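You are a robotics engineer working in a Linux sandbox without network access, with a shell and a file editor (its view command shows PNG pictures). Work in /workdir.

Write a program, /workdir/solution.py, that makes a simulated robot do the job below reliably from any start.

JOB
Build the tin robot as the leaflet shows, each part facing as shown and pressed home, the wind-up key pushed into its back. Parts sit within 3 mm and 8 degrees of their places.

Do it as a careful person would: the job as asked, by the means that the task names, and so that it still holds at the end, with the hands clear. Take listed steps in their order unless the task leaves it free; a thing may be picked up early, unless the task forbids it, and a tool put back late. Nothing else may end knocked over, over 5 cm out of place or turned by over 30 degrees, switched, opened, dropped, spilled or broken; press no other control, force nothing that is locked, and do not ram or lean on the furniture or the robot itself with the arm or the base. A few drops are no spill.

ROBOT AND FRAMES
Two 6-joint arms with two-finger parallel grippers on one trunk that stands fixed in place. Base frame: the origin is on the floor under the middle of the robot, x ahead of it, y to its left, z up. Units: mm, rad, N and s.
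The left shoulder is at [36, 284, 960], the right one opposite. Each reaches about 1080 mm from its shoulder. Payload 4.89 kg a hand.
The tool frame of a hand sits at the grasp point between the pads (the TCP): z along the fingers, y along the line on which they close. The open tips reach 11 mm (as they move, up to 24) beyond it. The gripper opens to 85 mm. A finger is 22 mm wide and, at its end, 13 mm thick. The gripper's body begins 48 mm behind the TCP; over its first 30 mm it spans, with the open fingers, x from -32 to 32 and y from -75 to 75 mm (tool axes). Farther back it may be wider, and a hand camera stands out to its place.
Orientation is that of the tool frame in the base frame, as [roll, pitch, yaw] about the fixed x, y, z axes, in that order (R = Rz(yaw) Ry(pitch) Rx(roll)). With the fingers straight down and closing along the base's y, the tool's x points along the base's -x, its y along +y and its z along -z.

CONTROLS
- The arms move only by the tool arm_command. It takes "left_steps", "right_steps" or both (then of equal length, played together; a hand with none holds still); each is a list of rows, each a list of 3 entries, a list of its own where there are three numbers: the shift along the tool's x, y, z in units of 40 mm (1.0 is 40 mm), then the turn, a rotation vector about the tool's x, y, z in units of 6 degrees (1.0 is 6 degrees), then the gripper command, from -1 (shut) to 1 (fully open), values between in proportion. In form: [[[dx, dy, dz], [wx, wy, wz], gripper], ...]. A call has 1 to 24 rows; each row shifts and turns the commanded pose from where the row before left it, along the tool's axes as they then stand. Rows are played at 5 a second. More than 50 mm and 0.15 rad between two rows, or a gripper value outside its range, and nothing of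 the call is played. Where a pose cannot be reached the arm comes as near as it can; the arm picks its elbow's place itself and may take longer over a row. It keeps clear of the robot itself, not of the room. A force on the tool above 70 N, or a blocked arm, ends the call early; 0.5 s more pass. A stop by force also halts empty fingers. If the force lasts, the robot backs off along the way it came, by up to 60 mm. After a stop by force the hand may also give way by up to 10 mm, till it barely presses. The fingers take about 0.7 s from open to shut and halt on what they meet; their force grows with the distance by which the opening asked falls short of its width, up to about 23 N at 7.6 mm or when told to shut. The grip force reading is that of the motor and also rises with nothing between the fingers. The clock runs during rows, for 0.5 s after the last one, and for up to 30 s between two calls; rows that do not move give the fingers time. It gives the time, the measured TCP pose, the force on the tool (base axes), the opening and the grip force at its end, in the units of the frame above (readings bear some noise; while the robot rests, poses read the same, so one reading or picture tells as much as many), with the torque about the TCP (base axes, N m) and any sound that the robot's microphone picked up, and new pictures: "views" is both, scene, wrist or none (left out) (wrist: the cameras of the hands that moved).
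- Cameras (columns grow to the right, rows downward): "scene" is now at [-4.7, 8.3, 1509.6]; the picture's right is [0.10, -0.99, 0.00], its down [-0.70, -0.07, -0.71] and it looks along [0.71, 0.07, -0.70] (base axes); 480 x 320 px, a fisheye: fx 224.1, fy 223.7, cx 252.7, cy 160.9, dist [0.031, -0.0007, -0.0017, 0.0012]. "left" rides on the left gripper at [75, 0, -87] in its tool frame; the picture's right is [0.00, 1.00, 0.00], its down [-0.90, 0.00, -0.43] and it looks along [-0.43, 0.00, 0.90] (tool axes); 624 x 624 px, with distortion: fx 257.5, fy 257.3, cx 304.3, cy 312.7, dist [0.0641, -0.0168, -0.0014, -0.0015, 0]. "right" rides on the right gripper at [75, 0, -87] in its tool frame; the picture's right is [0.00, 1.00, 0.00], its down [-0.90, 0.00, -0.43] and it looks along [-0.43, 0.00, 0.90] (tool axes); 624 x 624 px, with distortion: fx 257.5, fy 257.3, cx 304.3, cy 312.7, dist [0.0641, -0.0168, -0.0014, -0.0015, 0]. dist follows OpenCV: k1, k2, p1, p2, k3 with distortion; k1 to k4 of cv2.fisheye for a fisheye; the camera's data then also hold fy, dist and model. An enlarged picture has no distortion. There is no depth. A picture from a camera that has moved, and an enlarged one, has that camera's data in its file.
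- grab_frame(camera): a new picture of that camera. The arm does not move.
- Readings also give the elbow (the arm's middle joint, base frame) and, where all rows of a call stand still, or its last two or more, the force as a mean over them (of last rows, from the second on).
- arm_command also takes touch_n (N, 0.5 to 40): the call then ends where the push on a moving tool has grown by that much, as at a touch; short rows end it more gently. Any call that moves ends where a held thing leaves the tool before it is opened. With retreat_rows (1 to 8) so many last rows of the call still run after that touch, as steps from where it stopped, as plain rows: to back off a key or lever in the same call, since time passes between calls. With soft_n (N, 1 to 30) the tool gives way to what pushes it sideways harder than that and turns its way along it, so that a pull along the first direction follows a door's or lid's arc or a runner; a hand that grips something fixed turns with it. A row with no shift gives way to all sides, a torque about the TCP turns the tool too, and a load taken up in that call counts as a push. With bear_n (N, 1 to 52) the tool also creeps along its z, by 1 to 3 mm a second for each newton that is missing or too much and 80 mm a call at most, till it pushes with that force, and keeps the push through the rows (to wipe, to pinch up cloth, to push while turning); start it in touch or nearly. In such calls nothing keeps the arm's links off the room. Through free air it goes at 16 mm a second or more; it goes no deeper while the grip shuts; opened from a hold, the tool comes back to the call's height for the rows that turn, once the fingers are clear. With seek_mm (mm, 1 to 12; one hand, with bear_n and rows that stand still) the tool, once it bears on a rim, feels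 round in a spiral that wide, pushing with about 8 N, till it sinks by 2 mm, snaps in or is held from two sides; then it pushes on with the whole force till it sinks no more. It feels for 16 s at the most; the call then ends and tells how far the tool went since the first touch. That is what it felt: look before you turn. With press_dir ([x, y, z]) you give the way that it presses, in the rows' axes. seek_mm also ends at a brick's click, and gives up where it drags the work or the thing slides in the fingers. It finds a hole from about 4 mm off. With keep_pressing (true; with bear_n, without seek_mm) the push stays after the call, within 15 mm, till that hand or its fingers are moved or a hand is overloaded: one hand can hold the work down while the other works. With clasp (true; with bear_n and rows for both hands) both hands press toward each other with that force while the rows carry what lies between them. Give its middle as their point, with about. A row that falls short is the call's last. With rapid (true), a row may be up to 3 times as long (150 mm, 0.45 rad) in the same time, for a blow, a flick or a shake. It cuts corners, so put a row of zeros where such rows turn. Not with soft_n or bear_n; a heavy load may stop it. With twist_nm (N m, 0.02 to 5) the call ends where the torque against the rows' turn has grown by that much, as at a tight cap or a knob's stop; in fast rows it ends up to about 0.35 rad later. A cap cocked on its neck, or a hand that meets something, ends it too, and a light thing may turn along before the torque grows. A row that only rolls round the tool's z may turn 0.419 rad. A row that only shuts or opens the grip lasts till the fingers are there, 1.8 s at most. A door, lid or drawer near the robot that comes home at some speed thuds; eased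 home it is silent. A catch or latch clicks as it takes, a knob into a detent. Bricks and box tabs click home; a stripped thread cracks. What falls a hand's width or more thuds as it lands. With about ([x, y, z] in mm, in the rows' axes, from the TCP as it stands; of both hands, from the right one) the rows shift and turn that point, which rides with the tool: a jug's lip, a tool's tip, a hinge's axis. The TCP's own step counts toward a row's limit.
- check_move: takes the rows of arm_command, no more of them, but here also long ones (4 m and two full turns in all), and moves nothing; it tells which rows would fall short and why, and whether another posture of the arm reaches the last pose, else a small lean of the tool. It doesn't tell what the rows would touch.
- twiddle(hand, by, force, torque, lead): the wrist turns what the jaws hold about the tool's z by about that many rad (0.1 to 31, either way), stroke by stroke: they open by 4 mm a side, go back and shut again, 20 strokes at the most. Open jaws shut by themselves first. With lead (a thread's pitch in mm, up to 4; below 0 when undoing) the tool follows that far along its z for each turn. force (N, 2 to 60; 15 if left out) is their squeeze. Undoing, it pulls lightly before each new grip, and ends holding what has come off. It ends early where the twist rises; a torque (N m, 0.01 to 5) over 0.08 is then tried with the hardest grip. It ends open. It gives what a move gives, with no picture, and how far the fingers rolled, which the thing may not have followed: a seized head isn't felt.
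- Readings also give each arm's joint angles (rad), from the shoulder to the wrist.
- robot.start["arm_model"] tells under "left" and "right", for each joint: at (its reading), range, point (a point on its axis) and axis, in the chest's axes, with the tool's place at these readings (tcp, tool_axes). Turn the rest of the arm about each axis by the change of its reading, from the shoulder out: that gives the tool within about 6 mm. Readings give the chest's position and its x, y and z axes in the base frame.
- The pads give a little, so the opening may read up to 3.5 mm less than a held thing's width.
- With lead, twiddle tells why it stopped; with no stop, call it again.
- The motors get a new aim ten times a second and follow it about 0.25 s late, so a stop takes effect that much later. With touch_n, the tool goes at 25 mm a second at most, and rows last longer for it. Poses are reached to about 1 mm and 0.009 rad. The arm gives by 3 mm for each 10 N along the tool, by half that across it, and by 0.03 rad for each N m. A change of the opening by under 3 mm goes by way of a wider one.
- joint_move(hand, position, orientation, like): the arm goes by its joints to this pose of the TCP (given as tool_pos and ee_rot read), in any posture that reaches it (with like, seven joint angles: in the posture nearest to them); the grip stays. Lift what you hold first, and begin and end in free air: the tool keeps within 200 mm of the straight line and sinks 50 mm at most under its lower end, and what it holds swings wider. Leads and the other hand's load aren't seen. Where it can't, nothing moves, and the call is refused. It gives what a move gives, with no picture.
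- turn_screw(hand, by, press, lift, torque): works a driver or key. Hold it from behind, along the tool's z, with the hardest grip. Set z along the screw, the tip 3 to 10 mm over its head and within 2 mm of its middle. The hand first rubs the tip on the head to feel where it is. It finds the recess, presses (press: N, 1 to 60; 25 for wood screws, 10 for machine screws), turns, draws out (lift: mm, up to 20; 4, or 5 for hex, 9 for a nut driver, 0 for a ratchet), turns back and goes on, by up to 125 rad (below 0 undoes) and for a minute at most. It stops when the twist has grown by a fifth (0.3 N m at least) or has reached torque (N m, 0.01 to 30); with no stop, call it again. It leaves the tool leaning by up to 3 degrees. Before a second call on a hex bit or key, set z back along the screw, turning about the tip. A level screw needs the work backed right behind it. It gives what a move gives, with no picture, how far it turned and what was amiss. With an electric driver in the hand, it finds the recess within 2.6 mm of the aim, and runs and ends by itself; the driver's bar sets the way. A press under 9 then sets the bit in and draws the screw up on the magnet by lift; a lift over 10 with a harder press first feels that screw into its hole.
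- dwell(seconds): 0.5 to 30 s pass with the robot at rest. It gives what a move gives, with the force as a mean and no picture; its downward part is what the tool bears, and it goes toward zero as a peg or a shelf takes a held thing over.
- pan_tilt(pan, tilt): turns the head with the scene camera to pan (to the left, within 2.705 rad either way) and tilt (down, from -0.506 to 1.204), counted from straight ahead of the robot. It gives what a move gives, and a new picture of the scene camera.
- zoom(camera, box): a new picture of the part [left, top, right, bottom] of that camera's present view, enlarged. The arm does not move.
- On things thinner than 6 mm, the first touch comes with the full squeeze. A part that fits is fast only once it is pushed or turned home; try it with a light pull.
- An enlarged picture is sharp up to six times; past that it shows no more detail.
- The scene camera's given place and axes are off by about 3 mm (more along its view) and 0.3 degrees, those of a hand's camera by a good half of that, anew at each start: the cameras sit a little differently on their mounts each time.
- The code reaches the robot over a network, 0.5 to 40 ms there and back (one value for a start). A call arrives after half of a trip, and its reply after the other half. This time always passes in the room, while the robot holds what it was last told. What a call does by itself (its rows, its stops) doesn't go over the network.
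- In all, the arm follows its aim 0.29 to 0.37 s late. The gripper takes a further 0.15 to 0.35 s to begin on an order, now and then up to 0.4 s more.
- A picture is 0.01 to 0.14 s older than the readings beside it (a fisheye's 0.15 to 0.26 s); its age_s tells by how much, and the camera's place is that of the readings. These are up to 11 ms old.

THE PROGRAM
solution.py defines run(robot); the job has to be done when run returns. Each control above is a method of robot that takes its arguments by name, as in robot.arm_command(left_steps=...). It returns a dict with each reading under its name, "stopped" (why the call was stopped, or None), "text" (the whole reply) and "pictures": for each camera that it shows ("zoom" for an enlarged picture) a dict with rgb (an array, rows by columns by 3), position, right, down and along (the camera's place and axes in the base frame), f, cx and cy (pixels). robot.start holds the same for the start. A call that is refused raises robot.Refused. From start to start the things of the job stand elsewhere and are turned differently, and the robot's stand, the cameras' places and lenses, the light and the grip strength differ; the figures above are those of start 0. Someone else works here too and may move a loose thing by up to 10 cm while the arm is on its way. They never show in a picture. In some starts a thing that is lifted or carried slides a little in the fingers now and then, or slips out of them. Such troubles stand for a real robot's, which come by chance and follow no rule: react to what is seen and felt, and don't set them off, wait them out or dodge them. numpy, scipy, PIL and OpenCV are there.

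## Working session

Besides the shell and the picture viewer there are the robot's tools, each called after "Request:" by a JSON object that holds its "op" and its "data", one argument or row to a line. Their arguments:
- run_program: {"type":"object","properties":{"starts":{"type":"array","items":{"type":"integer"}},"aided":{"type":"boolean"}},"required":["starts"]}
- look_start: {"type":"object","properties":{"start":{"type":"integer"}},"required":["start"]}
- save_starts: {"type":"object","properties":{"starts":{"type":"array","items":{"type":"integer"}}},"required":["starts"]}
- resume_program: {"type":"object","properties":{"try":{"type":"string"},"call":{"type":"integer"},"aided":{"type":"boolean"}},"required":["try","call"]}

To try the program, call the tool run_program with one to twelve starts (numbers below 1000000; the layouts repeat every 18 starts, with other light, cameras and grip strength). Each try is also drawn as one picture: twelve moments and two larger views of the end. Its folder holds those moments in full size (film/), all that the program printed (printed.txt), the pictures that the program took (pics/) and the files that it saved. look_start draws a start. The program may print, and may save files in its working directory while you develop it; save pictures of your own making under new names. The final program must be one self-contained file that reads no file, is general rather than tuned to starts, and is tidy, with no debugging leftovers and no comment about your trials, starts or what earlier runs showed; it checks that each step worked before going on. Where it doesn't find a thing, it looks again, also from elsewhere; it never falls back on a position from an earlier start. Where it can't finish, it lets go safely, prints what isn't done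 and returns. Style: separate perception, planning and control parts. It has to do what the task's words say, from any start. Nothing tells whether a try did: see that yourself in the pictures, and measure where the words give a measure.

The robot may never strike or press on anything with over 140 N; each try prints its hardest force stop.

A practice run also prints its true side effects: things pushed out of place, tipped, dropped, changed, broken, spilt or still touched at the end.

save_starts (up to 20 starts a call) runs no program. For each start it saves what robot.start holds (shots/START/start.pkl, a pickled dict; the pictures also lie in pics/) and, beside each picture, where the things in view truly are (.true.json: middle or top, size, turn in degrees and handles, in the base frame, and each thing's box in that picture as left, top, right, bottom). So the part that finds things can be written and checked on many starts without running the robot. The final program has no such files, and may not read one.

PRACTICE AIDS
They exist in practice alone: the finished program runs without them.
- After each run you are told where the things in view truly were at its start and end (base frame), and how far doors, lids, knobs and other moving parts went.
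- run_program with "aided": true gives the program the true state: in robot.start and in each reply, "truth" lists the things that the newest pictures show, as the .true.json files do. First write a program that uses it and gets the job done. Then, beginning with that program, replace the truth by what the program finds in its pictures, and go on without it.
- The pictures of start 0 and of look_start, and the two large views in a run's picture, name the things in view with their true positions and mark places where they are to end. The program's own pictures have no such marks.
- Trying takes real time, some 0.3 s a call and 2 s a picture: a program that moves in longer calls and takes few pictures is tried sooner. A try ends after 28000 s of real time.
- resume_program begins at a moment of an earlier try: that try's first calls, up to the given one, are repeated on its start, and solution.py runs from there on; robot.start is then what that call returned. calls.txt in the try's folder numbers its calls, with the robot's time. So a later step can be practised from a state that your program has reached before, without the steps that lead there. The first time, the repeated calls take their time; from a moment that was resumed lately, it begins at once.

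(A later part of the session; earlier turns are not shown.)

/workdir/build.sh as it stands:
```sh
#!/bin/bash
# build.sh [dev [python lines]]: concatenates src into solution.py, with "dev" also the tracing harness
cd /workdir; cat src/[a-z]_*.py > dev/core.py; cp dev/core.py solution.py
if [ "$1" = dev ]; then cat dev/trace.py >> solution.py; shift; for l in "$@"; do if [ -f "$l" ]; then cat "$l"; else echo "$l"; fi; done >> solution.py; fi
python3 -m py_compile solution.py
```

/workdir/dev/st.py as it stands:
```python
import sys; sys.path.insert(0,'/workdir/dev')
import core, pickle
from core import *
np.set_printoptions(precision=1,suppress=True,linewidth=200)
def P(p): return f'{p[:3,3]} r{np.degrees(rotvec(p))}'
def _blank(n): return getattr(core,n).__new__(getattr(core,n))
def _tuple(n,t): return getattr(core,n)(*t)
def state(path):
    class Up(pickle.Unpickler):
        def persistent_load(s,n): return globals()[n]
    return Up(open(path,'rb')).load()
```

```bash
cd /workdir; cat src/b_fit.py src/c_find.py
```

```text
# --------------------------------------------------------------- perception

CAMERA_IN_TOOL = shift(75, 0, -87.5) @ turn(y=-0.4457) @ turn(z=np.pi / 2)


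def mounted(error):
    """The pose by which a camera is off, from its shift, turn and focal error."""
    return shift(*error[:3]) @ turn(*error[3:6])


def orientation(normals):
    """Which of 8 orientations each edge has."""
    return np.round(np.arctan2(normals[:, 1], normals[:, 0]) * 8 / np.pi).astype(int) % 8


class View:
    """An enlarged (pinhole) picture with the camera that took it."""

    def __init__(self, picture, camera, error, hands=()):
        self.rgb, self.camera, self.hands = picture['rgb'], camera, hands
        self.centre = np.array([picture['cx'], picture['cy']], float)
        self.given = shift(*picture['position'])
        axes = np.array([picture['right'], picture['down'], picture['along']]).T
        self.given[:3, :3] = Rotation.from_matrix(axes).as_matrix()
        self.given_focal = picture['f']
        self.smooth = cv2.GaussianBlur(self.rgb.astype(np.float32) / 255, (0, 0), 0.8)
        self.correct(error)

    def correct(self, error):
        self.error = error
        self.pose = self.given @ mounted(error)
        self.eye = self.pose[:3, 3]
        self.focal = self.given_focal * (1 + error[6])

    def local(self, points):
        return (points - self.eye) @ self.pose[:3, :3]

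    def project(self, points):
        local = self.local(points)
        return local[..., :2] / local[..., 2:].clip(1) * self.focal + self.centre

    def scale(self, point):
        """Pixels per mm at this point."""
        return self.focal / max(self.local(point)[2], 1)

    def inside(self, pixels, margin=3):
        return ((pixels >= margin) & (pixels < len(self.rgb) - margin)).all(-1)

    def onto(self, pixels, height=TABLE_Z):
        """Where the rays of these pixels meet a level plane."""
        flat = (np.asarray(pixels, float) - self.centre) / self.focal
        rays = np.concatenate([flat, np.ones_like(flat[..., :1])], -1) @ self.pose[:3, :3].T
        return self.eye + rays * (height - self.eye[2]) / np.minimum(rays[..., 2:], -1e-3)

    def unhidden(self, points, blockers):
        """Which points are in the picture and hidden neither by the fingers nor by a blocker."""
        seen = self.inside(self.project(points))
        covers = [(b.shape, b.pose, -0.08) for b in blockers]
        covers += [(finger_shape(round(width), name == self.camera), tool, 0.8) for name, tool, width in self.hands]
        for shape, pose, grow in covers:
            back = inv(pose)
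            if seen.any():
                seen[seen] = ~shape.hides(apply(back, points[seen]), apply(back, self.eye), grow)
        return seen

    def edge_distance(self):
        """For each of 8 orientations, how far (px) each pixel lies from an edge of about that orientation."""
        slopes = np.stack([cv2.Sobel(self.smooth, cv2.CV_32F, *axis) for axis in ((1, 0), (0, 1))])
        size = np.hypot(*slopes)
        across, down = np.take_along_axis(slopes, size.argmax(2)[None, ..., None], 3)[..., 0]
        faint = 1000 * max(3.2 * np.median(size.max(2)), 0.07)
        edges = cv2.Canny((1000 * across).astype(np.int16), (1000 * down).astype(np.int16), faint, 1.6 * faint, L2gradient=True)
        angle = np.arctan2(down, across)
        alike = [(edges > 0) & (np.abs(wrap(angle - k * np.pi / 8, np.pi)) < 0.4) for k in range(8)]
        return np.stack([cv2.distanceTransform((~mask).astype(np.uint8), cv2.DIST_L2, 3) for mask in alike])

    def normals(self, points, direction):
        """The pixels of edge points, and the edges' normals in the picture."""
        pixels = self.project(points)
        tangent = self.project(points + 0.1 * direction) - pixels
        return pixels, np.c_[-tangent[:, 1], tangent[:, 0]] / (norm(tangent, axis=1)[:, None] + 1e-9)

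    def edge_match(self, pixels, normals, tolerance):
        """From 0 to 1: how near these pixels lie to edges with these normals."""
        u, v = np.moveaxis((pixels + 0.5).clip(0, len(self.rgb) - 1).astype(int), -1, 0)
        return 1 / (1 + (self.edge_distance[orientation(normals), v, u] / max(tolerance, 1.0)) ** 4)

    def edge_profiles(self, pixels, normals, half):
        """Edge strength along each normal, from -half to half pixels."""
        steps = np.arange(-half - 1, half + 2)[:, None]
        sideways = np.c_[-normals[:, 1], normals[:, 0]]
        colour = 0
        for offset in (-2, 0, 2):
            line = ((pixels + offset * sideways)[:, None] + normals[:, None] * steps).astype(np.float32)
            colour = colour + cv2.remap(self.smooth, line, None, cv2.INTER_LINEAR, borderMode=cv2.BORDER_REPLICATE)
        return norm(colour[:, 2:] - colour[:, :-2], axis=2) / 3


@functools.lru_cache(maxsize=None)
def finger_shape(width, own):
    """A hand as it hides things from its own camera or from another one."""
    blocks = hand_blocks(width)
    if own:
        blocks[:4] = [((-20, 20), (-24, 24), (-100, -48))]
    return Shape([('black', block(*b)) for b in blocks])


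def visible_edges(things, view, blockers, gap):
    """Edge points of the things in the base frame, their directions and their weights."""
    found = [(np.zeros((0, 3)), np.zeros((0, 3)), np.zeros(0))]
    for thing in things:
        if not view.inside(view.project(thing.middle), -thing.shape.radius * view.scale(thing.middle)) or \
                view.local(thing.middle)[2] < thing.shape.radius:
            continue
        points, direction, weight = thing.shape.outline(apply(inv(thing.pose), view.eye), gap)
        points = apply(thing.pose, points)
        seen = view.unhidden(points, [t for t in {*things, *blockers} if t is not thing])
        weight = weight * np.where(points[:, 2] < TABLE_Z + 1, 0.3, 1.0)
        found.append((points[seen], direction[seen] @ thing.pose[:3, :3].T, weight[seen]))
    return [np.concatenate(column) for column in zip(*found)]


def edge_offsets(view, points, direction, reach):
    """Pixels, normals, offsets (px) to the picture's edges within reach (px), and their strengths."""
    pixels, normals = view.normals(points, direction)
    half = int(3 * reach) + 2
    profile = view.edge_profiles(pixels, normals, half) ** 2
    peaks = (profile / (profile.max(1, keepdims=True) + 0.03 ** 2)) ** 2
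    steps = np.arange(-half, half + 1)
    near = peaks * np.exp(-steps ** 2 / 2 / reach ** 2)
    offset = near @ steps / (near.sum(1) + 1e-9)
    peak = peaks * np.exp(-(steps - offset[:, None]) ** 2 / 2 / max(reach / 2, 1.2) ** 2)
    offset = peak @ steps / (peak.sum(1) + 1e-9)
    return pixels, normals, offset, near.sum(1) / (near.sum(1) + 0.3)


def edge_equations(view, points, direction, weight, reach_mm):
    """Edge offsets (mm), their weights, and their slopes by a point's shift and by the camera's error."""
    scale = view.scale(points.mean(0))
    reach = max(reach_mm * scale, 1.0)
    pixels, normals, offset, strength = edge_offsets(view, points, direction, reach)
    local = view.local(points)
    slope = np.c_[normals, -(normals * local[:, :2]).sum(1) / local[:, 2]] * view.focal / local[:, 2:] / scale
    by_camera = np.c_[-slope, -np.cross(local, slope), (normals * (pixels - view.centre)).sum(1) / scale]
    weight = weight * strength / (1 + (offset / reach) ** 2)
    return offset / scale, weight, slope @ view.pose[:3, :3].T, by_camera


class Group:
    """Things that a fit moves as one, by about slack (shifts, then turns) along the axes of frame.

    After the fit, share is the part of their visible edges that the pictures confirm.
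    """

    def __init__(self, things, slack, frame=None):
        self.things, self.slack = things, slack
        self.frame = shift(*things[0].pose[:3, 3]) if frame is None else frame
        self.share = self.length = 0.0


def seek(group, views, blockers=(), count=1500):
    """Move a group to the best match within 2.5 times its slack, by ever finer random trials."""
    blockers, frame, slack = {*blockers, *group.things}, group.frame, np.array(group.slack)
    gap = 1.5 if len(group.things) == 1 else 3.0
    edges = [(view, *visible_edges(group.things, view, blockers, gap)) for view in views]
    edges = [(view, points, view.normals(points, way)[1], weight) for view, points, way, weight in edges if len(points) > 5]
    if not edges:
        return
    lever = np.sqrt(np.mean([norm(e[1] - frame[:3, 3], axis=1).mean() ** 2 for e in edges])) + 5
    random = np.random.default_rng(0)
    trials = np.vstack([np.zeros(6), random.normal(size=(2 * count, 6)).clip(-2.5, 2.5) * slack])
    for tolerance in (1.6, 0.9, 0.5, 0.35):
        turns = frame[:3, :3] @ Rotation.from_rotvec(trials[:, 3:]).as_matrix() @ frame[:3, :3].T
        origins = apply(frame, trials[:, :3])[:, None]
        score = sum(view.edge_match(view.project((points - frame[:3, 3]) @ turns.transpose(0, 2, 1) + origins),
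                                    normals, tolerance * view.scale(points.mean(0))) @ weight
                    for view, points, normals, weight in edges) / sum(e[3].sum() for e in edges)
        best = trials[np.argsort(0.004 * np.square(trials / slack).sum(1) - score)[:count // 30]]
        spread = np.minimum(slack / 2, np.repeat((0.6 * tolerance, 0.6 * tolerance / lever), 3))
        trials = np.vstack([best, np.repeat(best, 29, 0) + random.normal(size=(29 * len(best), 6)) * spread])
    for thing in group.things:
        thing.pose = frame @ mounted(best[0]) @ inv(frame) @ thing.pose


def fit(groups, views, blockers=(), camera_slack=(1e-6,) * 7, reach=1.5, gap=1.0):
    """Move the groups, and correct the views' cameras, till the shapes lie on the pictures' edges."""
    cameras = sorted({view.camera for view in views})
    blockers = {*blockers, *(thing for group in groups for thing in group.things)}
    stiffness = 1 / np.square(np.concatenate([g.slack for g in groups] + [camera_slack] * len(cameras)))
    own = np.arange(6 * len(groups)).reshape(-1, 6)
    lens = dict(zip(cameras, own.size + np.arange(7 * len(cameras)).reshape(-1, 7)))
    total = np.zeros(len(stiffness))
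    for stage in (r for r in (4.0, 2.5, 1.5, 0.9, 0.5, 0.25) if r <= reach):
        edges = [(k, view, *visible_edges(g.things, view, blockers, gap)) for k, g in enumerate(groups) for view in views]
        moved = [np.eye(4)] * len(groups)
        for _ in range(3):
            matrix, pull, tally = np.diag(stiffness), -stiffness * total, np.zeros((len(groups), 2))
            for k, view, points, direction, weight in edges:
                if len(points) > 5:
                    points, frame = apply(moved[k], points), groups[k].frame
                    offset, used, slope, by_camera = edge_equations(view, points, direction, weight, stage)
                    rows = np.c_[slope @ frame[:3, :3], np.cross(points - frame[:3, 3], slope) @ frame[:3, :3], by_camera]
                    index, weighted = np.r_[own[k], lens[view.camera]], rows.T * used * gap / (0.5 + stage) ** 2
                    matrix[np.ix_(index, index)] += weighted @ rows
                    pull[index] += weighted @ offset
                    tally[k] += used.sum() * gap, weight.sum() * gap
            step = np.linalg.solve(matrix, pull)
            total += step
            moved = [g.frame @ mounted(step[k]) @ inv(g.frame) @ m for g, k, m in zip(groups, own, moved)]
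            for view in views:
                view.correct(view.error + step[lens[view.camera]])
        for group, move, (matched, length) in zip(groups, moved, tally):
            group.share, group.length = matched / max(length, 8.0), length
            for thing in group.things:
                thing.pose = move @ thing.pose


COLOURS = ('steel', 'cream', 'black', 'brass', 'yellow', 'orange', 'red', 'green', 'blue')
TWO_FACED = {'feet': 0, 'hip': 0, 'chest': 0, 'yoke': 0, 'head': 0, 'panel': -6.8}
LEAFLET_SIZE, LEAFLET_LEAN = (420.0, 297.0), np.radians(29)


def ramp(value, low, high):
    return np.clip((value - low) / (high - low), 0, 1)


def pixel_grid(view, stride=1):
    steps = np.arange(0, len(view.rgb), stride)
    return np.stack(np.meshgrid(steps, steps), -1)


def tints(view):
    """Each pixel against the table's wood: red over green, green over blue, and brightness (logarithms)."""
    ground = view.onto(pixel_grid(view, 6))
    table = (ground[..., 0] > 620) & (ground[..., 0] < 960) & (np.abs(ground[..., 1]) < 540)
    wood = np.median(view.smooth[::6, ::6][table | (table.mean() < 0.2)], axis=0)
    level = np.log((view.smooth + 0.06 * wood) / (1.06 * wood))
    return level[..., 0] - level[..., 1], level[..., 1] - level[..., 2], level.max(2)


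def colour_maps(view):
    """For each of the COLOURS, how well (0 to 255) each pixel agrees with it."""
    warm, gold, light = tints(view)
    green = ramp(-warm, 0.1, 0.22) * ramp(gold, -0.14, -0.04)
    blue = ramp(-gold, 0.12, 0.26) * ramp(-warm, 0.04, 0.14)
    ruddy, golden = ramp(warm, 0.14, 0.32), ramp(gold, 0.12, 0.35)
    red = ruddy * ramp(warm - gold, -0.6, 0.0)
    orange = ramp(warm - 0.07 * gold, 0.16, 0.3) * golden
    grey = (1 - np.max([green, blue, ruddy, ramp(gold, 0.25, 0.5)], 0))
    unlike_wood = np.maximum(ramp(np.abs(light), 0.08, 0.25), ramp(-gold, 0.04, 0.1))
    pale = grey * (0.4 + 0.4 * unlike_wood) * ramp(light, -1.5, -0.8)
    black = grey * np.maximum(ramp(-light, 0.2, 0.7), 0.7 * ramp(-gold, 0.08, 0.16))
    brass = (1 - orange) * (1 - green) * np.maximum(ramp(gold, 0.05, 0.25), 0.5 * grey * unlike_wood)
    yellow = golden * (1 - orange) * (1 - green)
    return (255 * np.stack([pale, pale, black, brass, yellow, orange, red, green, blue])).astype(np.uint8)


def skin_samples(shape, eye):
    """Visible skin points, their colour numbers, and weights that let small patches count too."""
    skin, colour, facing = shape.surface(eye)
    names, which, counts = np.unique(colour, return_inverse=True, return_counts=True)
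    return skin, np.array([COLOURS.index(name) for name in names], int)[which], facing / np.sqrt(counts[which])


@functools.lru_cache(maxsize=None)
def templates(kind, rest, elevation):
    """A part in one of its rests at many yaws, seen from +x: yaws, edge points and directions, skin points and colours."""
    def spread(weight, count):
        return np.searchsorted(np.cumsum(weight), (np.arange(count) + 0.5) * weight.sum() / count)

    @functools.lru_cache(maxsize=None)
    def aspect(sector):
        eye = shape.middle + apply(turn(z=-sector * np.pi / 10) @ turn(y=-elevation), (400, 0, 0)) @ lie[:3, :3]
        points, direction, weight = shape.outline(eye, 1.5)
        skin, colour, share = skin_samples(shape, eye)
        edge, spot = spread(weight, 48), spread(share, 20)
        return points[edge] - shape.middle, direction[edge], skin[spot] - shape.middle, colour[spot]

    shape, lie, rows = SHAPES[kind], rests(kind)[rest], []
    for yaw in [0.0] if Thing(kind, lie).spins else np.arange(0, 2 * np.pi, min(5 / shape.radius, 0.2)):
        *vectors, colour = aspect(round(yaw * 10 / np.pi) % 20)
        rows.append((yaw, *(v @ (turn(z=yaw) @ lie)[:3, :3].T for v in vectors), colour))
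    return [np.array(column) for column in zip(*rows)]


def proposals(view, kinds, allowed, toppled=False, cell=48.0):
    """Parts (upright, or also toppled) that may lie in a view where allowed(points) holds, each with a rough score."""
    def lookup(offsets, layer):
        return offsets.round().astype(np.int32) @ np.int32((1, span)) + np.int32(layer * span ** 2)

    size, pad = len(view.rgb), 200
    span = size + 2 * pad
    scale = view.focal / view.local(view.onto(pixel_grid(view)))[..., 2].astype(np.float32)
    near = (255 / (1 + (view.edge_distance / (2.2 * scale)) ** 4)).astype(np.uint8)
    maps = np.pad(np.concatenate([near, colour_maps(view)]), ((0, 0), (pad, pad), (pad, pad)), constant_values=64).ravel()
    warm, gold, light = tints(view)
    busy = cv2.blur((view.edge_distance.min(0) < 1).astype(np.float32), (25, 25)) > 0.06
    busy |= (np.hypot(warm, gold) > 0.2) | (light < -0.5)
    spots = view.onto(pixel_grid(view, 4)[busy[::4, ::4]], TABLE_Z + 10)
    cells, counts = np.unique(spots[allowed(spots), :2] // cell, axis=0, return_counts=True)
    steps = np.arange(0, cell, 3.0) - cell / 2
    grid = np.stack(np.meshgrid(steps, steps, [0]), -1).reshape(-1, 3)
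    guises = [(kind, rest) for kind in kinds for rest in range(len(rests(kind)) if toppled else 1)]
    for (x, y), (kind, rest) in itertools.product((cells[counts > 3] + 0.5) * cell, guises):
        lying = Thing(kind, rests(kind)[rest])
        centre = np.array([x, y, TABLE_Z + lying.middle[2]])
        places = centre + grid
        places = places[view.inside(view.project(places), 8) & allowed(places)]
        if not len(places):
            continue
        ray = view.eye - centre
        azimuth = np.arctan2(ray[1], ray[0])
        yaws, points, direction, skin, colour = templates(kind, rest, 0.35 * round(np.arcsin(ray[2] / norm(ray)) / 0.35))
        pose, origin = shift(*centre) @ turn(z=azimuth), view.project(centre)
        base = lookup(view.project(places) + pad, 0)
        tinted = lookup(view.project(apply(pose, skin)) - origin, 8 + colour)
        if maps.take(base[::3, None, None] + tinted[::3], mode='clip').mean(2).max() < 90:
            continue
        pixels, normals = view.normals(apply(pose, points).reshape(-1, 3), direction.reshape(-1, 3) @ pose[:3, :3].T)
        edged = lookup(pixels - origin, orientation(normals)).reshape(len(yaws), -1)
        rough = maps.take(base[:, None, None] + edged[:, ::4], mode='clip').sum(2, dtype=np.int16)
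        i, j = np.unravel_index(np.argsort(rough, axis=None)[-250:], rough.shape)
        score = np.sqrt(np.prod([maps.take(base[i, None] + t[j], mode='clip').mean(1) for t in (edged, tinted)], 0)) / 255
        k = score.argmax()
        if score[k] > 0.42:
            yield score[k], Thing(kind, shift(*places[i[k]]) @ turn(z=azimuth + yaws[j[k]]) @ shift(*-lying.middle) @ lying.pose)


def likeness(thing, views, blockers=()):
    """How well the pictures confirm a thing's edges and colours, from 0 to 1."""
    sums = np.zeros((2, 2))
    for view in views:
        if view.inside(view.project(thing.middle)):
            scale = view.scale(thing.middle)
            points, direction, weight = visible_edges([thing], view, blockers, 1.5)
            sums[0] += scale * view.edge_match(*view.normals(points, direction), 1.5 * scale) @ weight, scale * weight.sum()
            skin, colour, weight = skin_samples(thing.shape, apply(inv(thing.pose), view.eye))
            skin = apply(thing.pose, skin)
            seen = view.unhidden(skin, [t for t in blockers if t is not thing])
            u, v = view.project(skin[seen]).round().astype(int).T
            sums[1] += colour_maps(view)[colour[seen], v, u] / 255 @ weight[seen], weight[seen].sum()
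    return float(np.sqrt(np.prod(sums[:, 0] / (sums[:, 1] + (5, 0.3)))))


def crosswise_line(views, ahead, skew, length, evidence):
    """The stretch of this length on the table, running left to right, that has most evidence: its pose and score."""
    x, yaw, y = np.meshgrid(np.arange(*ahead, 3.0), np.arange(-skew, skew, 0.012), np.arange(-546, 547, 21.0), indexing='ij')
    points = np.stack([x - y * np.tan(yaw), y, np.full_like(x, TABLE_Z)], -1)
    score = np.zeros(x.shape)
    for view in views:
        seen = view.inside(view.project(points), 15)
        at = points[seen]
        edge = view.edge_match(*view.normals(at, np.array([0, 1.0, 0])), 4.0)
        before, behind = (view.project(at + step).round().astype(int).clip(0, len(view.rgb) - 1).T[::-1]
                          for step in ((-7, 0, 0), (6, 0, 0)))
        change = [tint[tuple(behind)] - tint[tuple(before)] for tint in tints(view)]
        score[seen] = np.maximum(score[seen], edge * evidence(*change))
    score = uniform_filter1d(score, round(length / 21), mode='constant')
    best = np.unravel_index(score.argmax(), score.shape)
    return on_table(*points[best][:2], yaw[best]), score[best]


class Room:
    """The table's front edge and the leaflet that leans at its back, as wide views show them."""

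    def __init__(self, views):
        edge, score = crosswise_line(views, (520, 720), 0.024, 900, lambda warm, gold, light: ramp(light, -0.1, 0.3))
        self.front = edge[0, 3] if score > 0.4 else min(view.onto(pixel_grid(view, 60))[..., 0].min() for view in views)
        self.leaflet, _ = crosswise_line(views, (880, 1160), 0.24, LEAFLET_SIZE[0], lambda warm, gold, light: ramp(-gold, 0.02, 0.12))
        half, height = LEAFLET_SIZE[0] / 2 + 20, LEAFLET_SIZE[1]
        board = Boxes.of([((-3, 120), (-half, half), (-60, height + 5))]).at(self.leaflet @ turn(y=LEAFLET_LEAN))
        self.boxes = Boxes.join([board, Boxes.of([((20, 220), (-half, half), (0, 30))]).at(self.leaflet)])

    def holds(self, points, margin=0.0):
        """Which points lie over the open table, by this margin."""
        local = apply(inv(self.leaflet), points)
        covered = (local[..., 0] > -margin) & (np.abs(local[..., 1]) < LEAFLET_SIZE[0] / 2 + 10 + margin)
        return ~covered & (points[..., 0] > self.front + margin) & (points[..., 0] < 1200) & (np.abs(points[..., 1]) < 560 - margin)


def on_its_rest(thing, distance, angle):
    """A group in which a part only slides and turns on the table."""
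    return Group([thing], (distance, distance, 0.01, 1e-4, 1e-4, 1e-4 if thing.spins else angle), shift(*thing.middle))


def polish(thing, views, blockers):
    """Fit a rough find, also turned half round, to each view alone; returns its likeness."""
    def tried(start):
        found = []
        for view in views:
            copy = Thing(thing.kind, start)
            seek(on_its_rest(copy, 2.5, 0.06), [view], blockers, 240)
            found.append((likeness(copy, [view], blockers), view.scale(copy.middle), copy.pose))
        scores, scales, poses = zip(*found)
        return np.average(scores, weights=scales), poses[np.argmax(scores)]

    room = {view: min(view.project(apply(thing.pose, thing.shape.skin)).min(), len(view.rgb) -
                      view.project(apply(thing.pose, thing.shape.skin)).max()) for view in views}
    views = [view for view in views if room[view] >= min(0, max(room.values()))]
    views = sorted(views, key=lambda view: -view.scale(thing.middle))[:3]
    results = [tried(thing.pose)]
    if (thing.kind in TWO_FACED or not thing.upright) and results[0][0] > 0.4:
        centre = shift(*apply(results[0][1], (0, TWO_FACED.get(thing.kind, 0), thing.shape.middle[2])))
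        results.append(tried(centre @ turn(z=np.pi) @ inv(centre) @ results[0][1]))
    score, thing.pose = max(results, key=lambda result: result[0])
    return score


def find_parts(views, wanted, allowed, known=(), toppled=False):
    """Look for the wanted kinds (with repeats) beside the known things; returns finds with their likeness."""
    def priority(score, thing):
        return -score - 0.03 * np.log(thing.shape.radius / 10) - 0.02 * thing.upright

    wanted, found, polished = list(wanted), {}, []
    rough = [p for view in views for p in proposals(view, sorted(set(wanted)), allowed, toppled)]
    queue = [(priority(score + 0.05, thing), k, None, thing) for k, (score, thing) in enumerate(rough)]
    heapq.heapify(queue)
    while queue and wanted:
        _, k, score, thing = heapq.heappop(queue)
        if thing.kind not in wanted or boxes_of([thing]).gap(boxes_of([*found, *known])) < -3:
            continue
        if score is not None:
            found[thing] = score
            wanted.remove(thing.kind)
        elif not any(kind == thing.kind and np.abs(apply(pose, thing.shape.skin) - apply(thing.pose, thing.shape.skin)).max() < 5
                     for kind, pose in polished):
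            score = polish(thing, views, [*found, *known])
            polished.append((thing.kind, thing.pose))
            if score > 0.5:
                heapq.heappush(queue, (priority(score, thing), k, score, thing))
    return found
```

```bash
cd /workdir; ./build.sh dev; (python3 dev/fake.py "range(0,36)" 0.3 > /tmp/fake_topple.txt 2>&1 &)
```

```text
(no output)
```

Request:
{"op": "run_program", "data": {
  "starts": [0]
}}

```text
start 0: the program ran to its end; ended at 845 s after 383 calls; force stops 0; side effects: none; picture: runs/026_start0/film.png
truly, at the start (base frame, mm): robot foot unit middle [818.0, -50.0, 781.0], turned 47.0 degrees; ribbed leg middle [708.0, 6.0, 767.0], turned 41.0 degrees; ribbed leg middle [702.0, -110.0, 767.0], turned 178.0 degrees; clockwork motor middle [674.0, -205.0, 762.0], turned 41.0 degrees; dial panel middle [748.0, -269.0, 761.0], turned -76.0 degrees; wind-up key middle [869.0, -268.0, 747.0], turned -54.0 degrees; neck collar middle [916.0, 71.0, 744.0], turned -17.0 degrees; toe lamp middle [686.0, 268.0, 747.0], turned 19.0 degrees; toe lamp middle [952.0, -361.0, 747.0], turned 169.0 degrees; hip block middle [718.0, 115.0, 752.0], turned 106.0 degrees; chest shell middle [832.0, 89.0, 771.0], turned 32.0 degrees; shoulder yoke middle [955.0, 179.0, 765.0], turned -108.0 degrees; claw arm middle [763.0, 250.0, 752.0], turned -99.0 degrees; claw arm middle [963.0, -284.0, 752.0], turned 58.0 degrees; robot head middle [791.0, -153.0, 761.0], turned 63.0 degrees; head beacon middle [939.0, -11.0, 749.0], turned -36.0 degrees
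truly, at the end (base frame, mm): robot foot unit middle [731.0, -15.0, 781.0], turned -90.0 degrees; ribbed leg middle [737.0, -37.0, 783.0], turned -19.0 degrees; ribbed leg middle [737.0, 7.0, 783.0], turned -101.0 degrees; clockwork motor middle [737.0, -15.0, 848.0], turned 89.0 degrees; dial panel middle [704.0, -16.0, 859.0], turned -91.0 degrees; wind-up key middle [763.0, -16.0, 855.0], turned -92.0 degrees; neck collar middle [737.0, -15.0, 901.0], turned -105.0 degrees; toe lamp middle [706.0, 7.0, 763.0], turned 31.0 degrees; toe lamp middle [706.0, -37.0, 763.0], turned 166.0 degrees; hip block middle [735.0, -15.0, 822.0], turned -90.0 degrees; chest shell middle [734.0, -15.0, 857.0], turned -91.0 degrees; shoulder yoke middle [737.0, -15.0, 892.0], turned -90.0 degrees; claw arm middle [711.0, 37.0, 884.0], turned -91.0 degrees; claw arm middle [711.0, -68.0, 884.0], turned -90.0 degrees; robot head middle [737.0, -15.0, 927.0], turned -91.0 degrees; head beacon middle [737.0, -15.0, 951.0], turned -74.0 degrees
Trouble: the feet is not where it should be.
Not fitted: nothing.
Fitted, but not known to be home: nothing.
parts 18 time 845.0 calls 383 cpu 188
```

View /workdir/runs/026_start0/film.png

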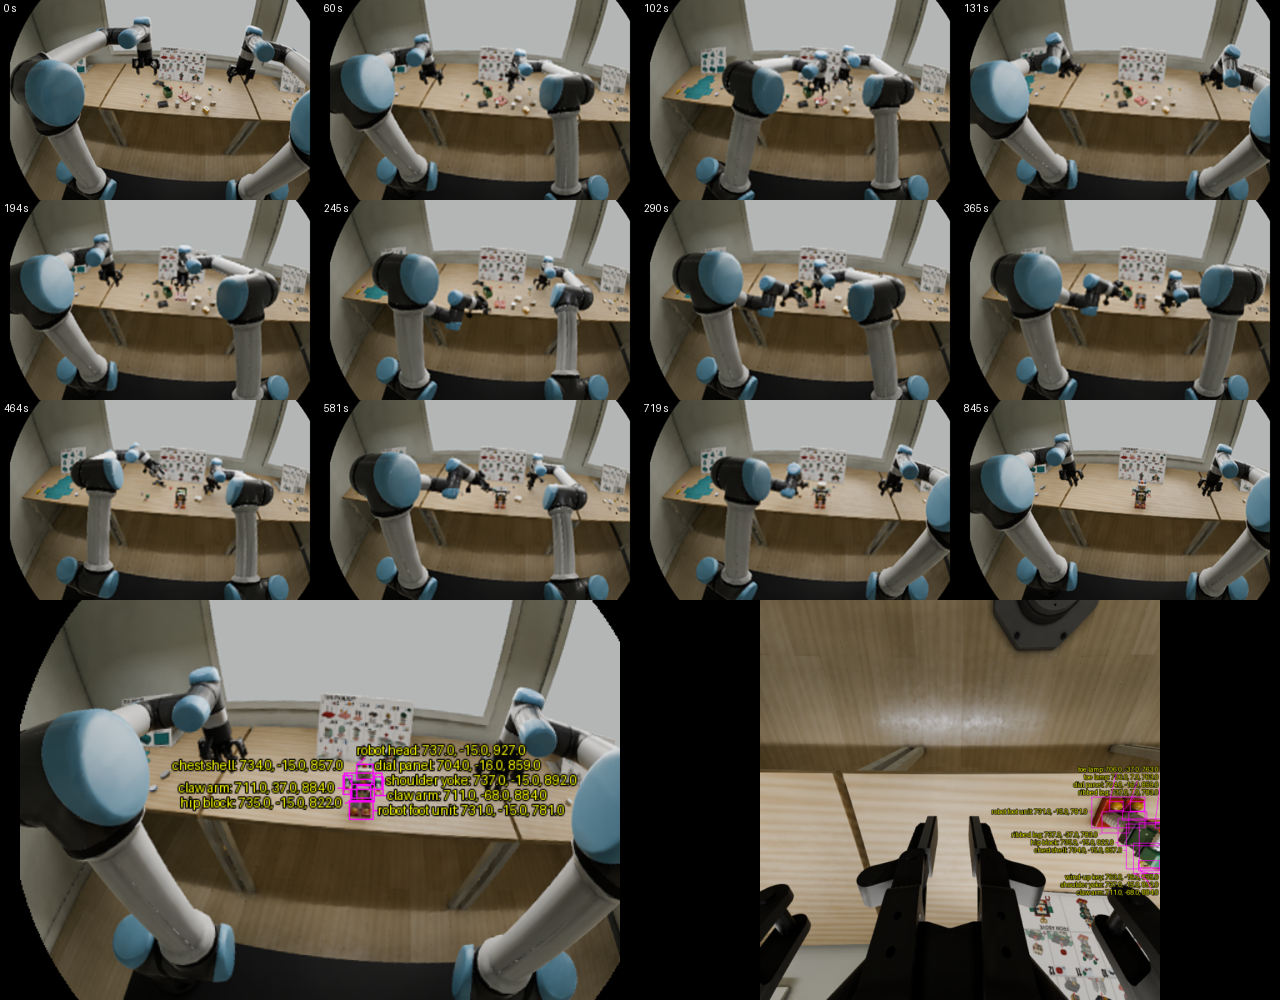

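```bash
cd /workdir; cat /tmp/fake_topple.txt; grep -n "state 13" runs/026_start0/trace.txt; awk '/state 13/,0' runs/026_start0/trace.txt | cut -c1-230
```

```text
0 parts 14 t 1399 calls 574 pics 221 takes 59 parks 7 cpu 81 ['look_around', 'look_around', 'look_around', 'look_around'] {'Not fitted: head, beacon, aerial, aerial.', 'Trouble: the head cannot be gripped for fitting.'}
1 parts 2 t 1100 calls 445 pics 175 takes 45 parks 7 cpu 96 ['look_around', 'look_around', 'look_around', 'look_around'] {'Not fitted: lamp, leg, leg, hip, motor, chest, panel, key, yoke, arm, arm, collar, head, beacon, aerial, aerial.', 'Trouble: the left hand has no free way.', 'Trouble: the lamp cannot be gripped for fitting.'}
2 parts 2 t 1039 calls 441 pics 167 takes 46 parks 3 cpu 21 ['look_around', 'look_around', 'look_around', 'look_around'] {'Not fitted: lamp, leg, leg, hip, motor, chest, panel, key, yoke, arm, arm, collar, head, beacon, aerial, aerial.', 'Trouble: the lamp cannot be gripped for fitting.'}
3 parts 7 t 1203 calls 510 pics 193 takes 53 parks 4 cpu 65 ['look_around', 'look_around', 'look_around', 'look_around'] {'Not fitted: chest, panel, key, yoke, arm, arm, collar, head, beacon, aerial, aerial.', 'Trouble: the chest cannot be gripped for fitting.'}
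4 parts 2 t 1028 calls 443 pics 168 takes 46 parks 6 cpu 26 ['look_around', 'look_around', 'look_around', 'look_around'] {'Not fitted: lamp, leg, leg, hip, motor, chest, panel, key, yoke, arm, arm, collar, head, beacon, aerial, aerial.', 'Trouble: the lamp cannot be gripped for fitting.'}
5 parts 18 t 812 calls 316 pics 119 takes 30 parks 10 cpu 24 [] 
6 parts 16 t 622 calls 257 pics 147 takes 19 parks 6 cpu 13 ['look_around', 'look_around', 'look_around', 'look_around'] {'Not fitted: aerial, aerial.', 'Trouble: there is no way to take the aerial.'}
7 parts 18 t 581 calls 243 pics 105 takes 21 parks 8 cpu 17 ['look_around'] {'Trouble: the right hand has no free way.'}
8 parts 2 t 1139 calls 454 pics 171 takes 48 parks 2 cpu 142 ['look_around', 'look_around', 'look_around', 'look_around'] {'Not fitted: lamp, leg, leg, hip, motor, chest, panel, key, yoke, arm, arm, collar, head, beacon, aerial, aerial.', 'Trouble: the lamp cannot be gripped for fitting.'}
9 parts 9 t 705 calls 271 pics 132 takes 21 parks 14 cpu 37 ['look_around', 'look_around', 'look_around', 'look_around'] {'Trouble: the right hand has no free way.', 'Not fitted: key, yoke, arm, arm, collar, head, beacon, aerial, aerial.'}
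10 parts 4 t 1116 calls 450 pics 173 takes 46 parks 7 cpu 21 ['look_around', 'look_around', 'look_around', 'look_around'] {'Trouble: the leg cannot be gripped for fitting.', 'Not fitted: leg, hip, motor, chest, panel, key, yoke, arm, arm, collar, head, beacon, aerial, aerial.'}
11 parts 4 t 264 calls 111 pics 91 takes 5 parks 5 cpu 6 ['look_around', 'look_around', 'look_around', 'look_around'] {'Trouble: there is no way to take the leg.', 'Not fitted: leg, hip, motor, chest, panel, key, yoke, arm, arm, collar, head, beacon, aerial, aerial.'}
12 parts 2 t 1013 calls 437 pics 167 takes 45 parks 5 cpu 96 ['look_around', 'look_around', 'look_around', 'look_around'] {'Not fitted: lamp, leg, leg, hip, motor, chest, panel, key, yoke, arm, arm, collar, head, beacon, aerial, aerial.', 'Trouble: the lamp cannot be gripped for fitting.'}
13 parts 18 t 715 calls 282 pics 112 takes 27 parks 5 cpu 19 [] 
14 parts 8 t 1227 calls 499 pics 191 takes 52 parks 3 cpu 23 ['look_around', 'look_around', 'look_around', 'look_around'] {'Not fitted: panel, key, yoke, arm, arm, collar, head, beacon, aerial, aerial.', 'Trouble: the panel cannot be gripped for fitting.'}
15 parts 18 t 703 calls 283 pics 111 takes 26 parks 6 cpu 21 [] 
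16 parts 14 t 1442 calls 584 pics 223 takes 60 parks 5 cpu 23 ['look_around', 'look_around', 'look_around', 'look_around'] {'Not fitted: head, beacon, aerial, aerial.', 'Trouble: the head cannot be gripped for fitting.'}
17 parts 2 t 1036 calls 446 pics 169 takes 47 parks 3 cpu 20 ['look_around', 'look_around', 'look_around', 'look_around'] {'Not fitted: lamp, leg, leg, hip, motor, chest, panel, key, yoke, arm, arm, collar, head, beacon, aerial, aerial.', 'Trouble: the lamp cannot be gripped for fitting.'}
18 parts 2 t 975 calls 425 pics 163 takes 44 parks 5 cpu 75 ['look_around', 'look_around', 'look_around', 'look_around'] {'Not fitted: lamp, leg, leg, hip, motor, chest, panel, key, yoke, arm, arm, collar, head, beacon, aerial, aerial.', 'Trouble: the lamp cannot be gripped for fitting.'}
19 parts 18 t 692 calls 277 pics 111 takes 27 parks 3 cpu 21 [] 
20 parts 14 t 1571 calls 631 pics 235 takes 66 parks 4 cpu 82 ['look_around', 'look_around', 'look_around', 'look_around'] {'Not fitted: head, beacon, aerial, aerial.', 'Trouble: the head cannot be gripped for fitting.'}
21 parts 5 t 414 calls 168 pics 103 takes 18 parks 13 cpu 10 ['look_around', 'look_around', 'look_around', 'look_around'] {'Not fitted: hip, motor, chest, panel, key, yoke, arm, arm, collar, head, beacon, aerial, aerial.', 'Trouble: the right hand has no free way.'}
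22 parts 2 t 1108 calls 444 pics 168 takes 46 parks 4 cpu 25 ['look_around', 'look_around', 'look_around', 'look_around'] {'Not fitted: lamp, leg, leg, hip, motor, chest, panel, key, yoke, arm, arm, collar, head, beacon, aerial, aerial.', 'Trouble: the lamp cannot be gripped for fitting.'}
156:[604 c272] == state 13 collar call 272 cpu 151
[604 c272] == state 13 collar call 272 cpu 151
[614 c275]   fit take [87] collar 0.77/109 [-0.1  0.  -0. ] r[-0. -0. -0.]
[619 c277]   took collar 915.5,71.2,88 left w 28.1 (28.1) tilt 15 [ 0. -0.  0.] r[ 0. -0.  0.]
[619 c277]   put collar 800.0,150.0,90 tilt 15
[622 c279]    > l {'soft_n': 30, 'touch_n': 3} [ 0.4 -0.1 -0.7] w 28.1 z 767.8 stopped in row 21 (left hand): the force on the to 
[630 c282]   fit put_down [88] collar 0.76/109 [ 0.2  0.  -0. ] r[-0.  0.  0.]
[635 c285]   fit take [89] collar 0.77/110 [-0.3  0.4 -0. ] r[-0.  0.  0.]
[641 c287]   took collar 800.3,150.3,0 left w 27.9 (28.1) tilt 0 [-0.   0.   0.8] r[0. 0. 0.]
[646 c290]   fit line_up [90, 91] toy 0.43/1728 [-0.2  0.1  0.5] r[ 0.1 -0.  -0.2] | collar 0.69/162 [0.  0.2 0.1] r[-0.2 -0.1  0. ]
[646 c290]   fit line_up [90, 91] collar 0.69/162 [ 0. -0. -0.] r[-0.   0.2 -0. ]
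[653 c292]   insert True [-0.6 -0.1  0.4] r[0.1 0.1 0.1]
[656 c295]   fit shortfalls [92] toy 0.47/1064 [-0.9  1.7  0.1] r[ 0.1 -0.1  0.2]
[656 c295]   fit shortfalls [92] collar 0.68/118 [-0.4  0.  -1.3] r[ 0.2  0.4 -0.9]
[656 c295]   short [0.2]
[656 c295] == state 14 head call 295 cpu 157
[662 c298]   fit take [93] head 0.57/374 [-0.4 -0.4  0. ] r[-0.  -0.   0.6]
[670 c301]   took head 791.6,-153.5,63 right w 39.9 (39.6) tilt 0 [-0.   0.   0.1] r[0. 0. 0.]
[678 c305]   fit line_up [94, 95] toy 0.38/1776 [ 1.2 -0.5  0.6] r[ 0.1 -0.1 -0.3] | head 0.57/523 [-0.7  0.  -0.1] r[-0.2  0.  -0.3]
[678 c305]   fit line_up [94, 95] head 0.57/519 [ 0.  0. -0.] r[-0.1 -0.1  0.1]
[682 c307]    > r {'soft_n': 30, 'touch_n': 3} [-0.4  0.5 -3.1] w 39.9 z 949.5 stopped in row 7 (right hand): the force on the to 
[684 c307]   insert True [-0.2  0.   7.8] r[ 0.  -0.  -0.3]
[684 c308]    > r {'bear_n': 7} [-2.3 -1.1  6.7] w 39.9 z 947.7  
[685 c309]    > r {'bear_n': 12} [-2.6 -0.6 10.4] w 39.9 z 946.5  
[687 c310]    > r {'bear_n': 15} [-2.5 -1.6 12.7] w 39.9 z 942.3 heard: snap 
[692 c313]   fit shortfalls [96] toy 0.45/1012 [1.3 0.3 0.7] r[-0.  -0.   0.2]
[692 c313]   fit shortfalls [96] head 0.62/430 [-0.1 -0.1 -1.2] r[-0.1 -0.1 -0.6]
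[692 c313]   short [0.3]
[692 c313] == state 15 beacon call 313 cpu 162
[701 c316]   fit take [97] beacon 0.74/65 [-0.1 -0.5  0. ] r[-0.  0.  0.]
[706 c318]   took beacon 938.2,-11.1,37 left w 20.0 (19.8) tilt 30 [-0.5  0.   0. ] r[0. 0. 0.]
[706 c318]   put beacon 800.0,150.0,90 tilt 30
[711 c320]    > l {'soft_n': 30, 'touch_n': 3} [-1.   0.4  2. ] w 19.7 z 768.2 stopped in row 22 (left hand): the force on the to 
[719 c323]   fit put_down [98] beacon 0.77/65 [-0.1 -0.1 -0. ] r[ 0.  0. -0.]
[724 c326]   fit take [99] beacon 0.75/69 [ 0.5 -0.1  0. ] r[-0. -0. -0.]
[730 c328]   took beacon 800.3,149.6,-0 left w 19.7 (19.8) tilt 0 [-0.3  0.   0.1] r[0. 0. 0.]
[735 c331]   fit line_up [100, 101] toy 0.46/1828 [-0.7 -0.8  0.7] r[ 0.1 -0.2 -0.6] | beacon 0.66/97 [ 0.3  0.2 -0.1] r[-0.1  0.6  0.3]
[735 c331]   fit line_up [100, 101] beacon 0.67/97 [0. 0. 0.] r[-0.   0.1  0. ]
[740 c334]    > l {'soft_n': 30, 'touch_n': 3} [0.6 0.1 1.3] w 19.7 z 969.4 stopped in row 9 (left hand): the force on the too 
[742 c334]   insert True [ 0.8 -0.2  1.7] r[0.  0.  0.2]
[742 c335]    > l {'bear_n': 7} [-0.4  0.3  7.4] w 19.7 z 969.1  
[744 c336]    > l {'bear_n': 12} [-1.9  0.4 10.9] w 19.7 z 968.0 heard: snap 
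[748 c339]   fit shortfalls [102] toy 0.57/716 [-0.2  1.1  0.3] r[-0.  -0.1 -0.1]
[748 c339]   fit shortfalls [102] beacon 0.70/89 [ 0.  -0.  -1.3] r[ 0.1 -0.6 -0.5]
[748 c339]   short [0.2]
[748 c339] == state 16 aerial call 339 cpu 168
[754 c342]   fit take [103] aerial 0.59/96 [0.  0.1 0. ] r[0. 0. 0.]
[760 c344]   took aerial 811.0,301.4,168 left w 12.3 (12.0) tilt 0 [-0.  0. -0.] r[0. 0. 0.]
[766 c348]   fit line_up [104, 105] toy 0.45/1851 [ 1.4 -0.8  0.8] r[ 0.1 -0.1  0.2] | aerial 0.56/122 [ 0.6  0.2 -0. ] r[-0.  -0.6  0.6]
[766 c348]   fit line_up [104, 105] aerial 0.56/121 [ 0.2  0.2 -0. ] r[-0.5 -0.1 -0. ]
[769 c350]    > l {'soft_n': 30, 'touch_n': 3} [0.5 0.1 1.1] w 12.3 z 968.4 heard: snap | stopped in row 9 (left hand): the force on the too 
[772 c350]   insert True [-0.3  0.4  0.4] r[0.  0.  0.1]
[775 c353]   fit shortfalls [106] toy 0.58/561 [-0.6  1.3  0.3] r[ 0.  -0.1 -0.2]
[775 c353]   fit shortfalls [106] aerial 0.62/107 [-0.1  0.1 -1.4] r[0.3 0.2 0.5]
[775 c353]   short [0.1]
[775 c353] == state 17 aerial call 353 cpu 172
[780 c355]   fit take [107] aerial 0.62/102 [-0.1  0.5 -0. ] r[ 0. -0.  0.]
[787 c358]   took aerial 951.1,-125.8,87 right w 12.0 (12.0) tilt 15 [0.5 0.  0.6] r[ 0. -0.  0.]
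[787 c358]   put aerial 800.0,-180.0,90 tilt 15
[790 c360]    > r {'soft_n': 30, 'touch_n': 3} [ 0.3 -0.2 -0.2] w 12.0 z 769.8 stopped in row 22 (right hand): the force on the t 
[798 c363]   fit put_down [108] aerial 0.63/101 [-0.4 -0.1 -0. ] r[0. 0. 0.]
[803 c366]   fit take [109] aerial 0.59/94 [ 0.3  0.2 -0. ] r[-0. -0. -0.]
[808 c368]   took aerial 799.7,-179.7,-180 right w 11.7 (12.0) tilt 0 [-0.3  0.   0.4] r[0. 0. 0.]
[815 c372]   fit line_up [110, 111] toy 0.44/1934 [ 1.6 -0.8  0.7] r[-0.   0.1  0.6] | aerial 0.58/121 [0.9 0.  0.2] r[-0.3 -0.  -0.1]
[815 c372]   fit line_up [110, 111] aerial 0.58/121 [ 0.1 -0.1 -0. ] r[0.3 0.2 0.3]
[818 c374]    > r {'soft_n': 30, 'touch_n': 3} [-1.1  0.7  2.7] w 11.7 z 968.6 heard: snap 
[820 c374]   insert True [ 0.2 -0.5  0.4] r[-0.1  0.2 -0. ]
[823 c377]   fit shortfalls [112] toy 0.53/612 [0.2 0.5 0.4] r[ 0.   0.1 -0.6]
[823 c377]   fit shortfalls [112] aerial 0.59/106 [-0.1 -0.1 -1.3] r[ 0.4 -0.6  0.3]
[823 c377]   short [0.2]
[828 c381]   fit shortfalls [113, 114] toy 0.38/6009 [-0.2 -0.6  0.5] r[0.  0.1 0.5]
[828 c381]   fit shortfalls [113, 114] lamp 0.67/100 [ 0.3  0.2 -2.2] r[ 4.1 -1.1  4.4]
[828 c381]   fit shortfalls [113, 114] lamp 0.51/99 [ 0.2  0.2 -2.2] r[-1.3 -0.6  1.5]
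[828 c381]   fit shortfalls [113, 114] leg 0.49/369 [-0.2  0.2 -2.5] r[ 0.3 -0.5  0.1]
[828 c381]   fit shortfalls [113, 114] leg 0.47/615 [ 0.4  0.1 -2.4] r[ 0.1 -0.3 -0. ]
[828 c381]   fit shortfalls [113, 114] hip 0.65/373 [ 0.  -0.1 -1.5] r[0.1 0.2 0.2]
[828 c381]   fit shortfalls [113, 114] chest 0.31/646 [ 0.2  0.1 -1.6] r[ 0.1 -0.1 -0.4]
[828 c381]   fit shortfalls [113, 114] panel 0.61/348 [ 0.4 -0.  -1.9] r[ 1.6 -0.3 -0.6]
[828 c381]   fit shortfalls [113, 114] key 0.33/203 [ 0.1 -1.3 -0.5] r[-1.8  3.3 -0.5]
[828 c381]   fit shortfalls [113, 114] yoke 0.53/471 [ 0.7  0.6 -1.1] r[ 0.1 -0.5 -0.7]
[828 c381]   fit shortfalls [113, 114] arm 0.46/336 [ 0.   0.1 -1.3] r[ 0.3 -1.8 -0.4]
[828 c381]   fit shortfalls [113, 114] arm 0.50/560 [ 0.3  0.3 -0.8] r[ 0.1 -0.4  0.5]
[828 c381]   fit shortfalls [113, 114] collar 0.29/89 [ 0.   0.4 -6.8] r[ 0.7  0.4 -1.3]
[828 c381]   fit shortfalls [113, 114] head 0.55/459 [ 0.6  0.5 -1. ] r[-1.  -0.1 -0.9]
[828 c381]   fit shortfalls [113, 114] beacon 0.59/142 [ 0.4  0.1 -1. ] r[-1.1  2.2 -1.3]
[828 c381]   fit shortfalls [113, 114] aerial 0.47/151 [-0.2 -0.2 -0.9] r[-0.6 -0.1 -1.1]
[828 c381]   fit shortfalls [113, 114] aerial 0.51/219 [-0.3 -0.2 -1.3] r[0.4 0.5 1.8]
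[828 c381]   short [-0.7, -0.7, -1.0, -0.9, -0.0, -0.1, -0.4, 0.2, 0.4, 0.2, 0.7, None, 0.5, 0.5, 0.6, 0.2]
[845 c383] == state end call 383 cpu 188
[845 c383] toy [731.  -15.6 740.5] r[  0.1   0.1 -90.1]
```

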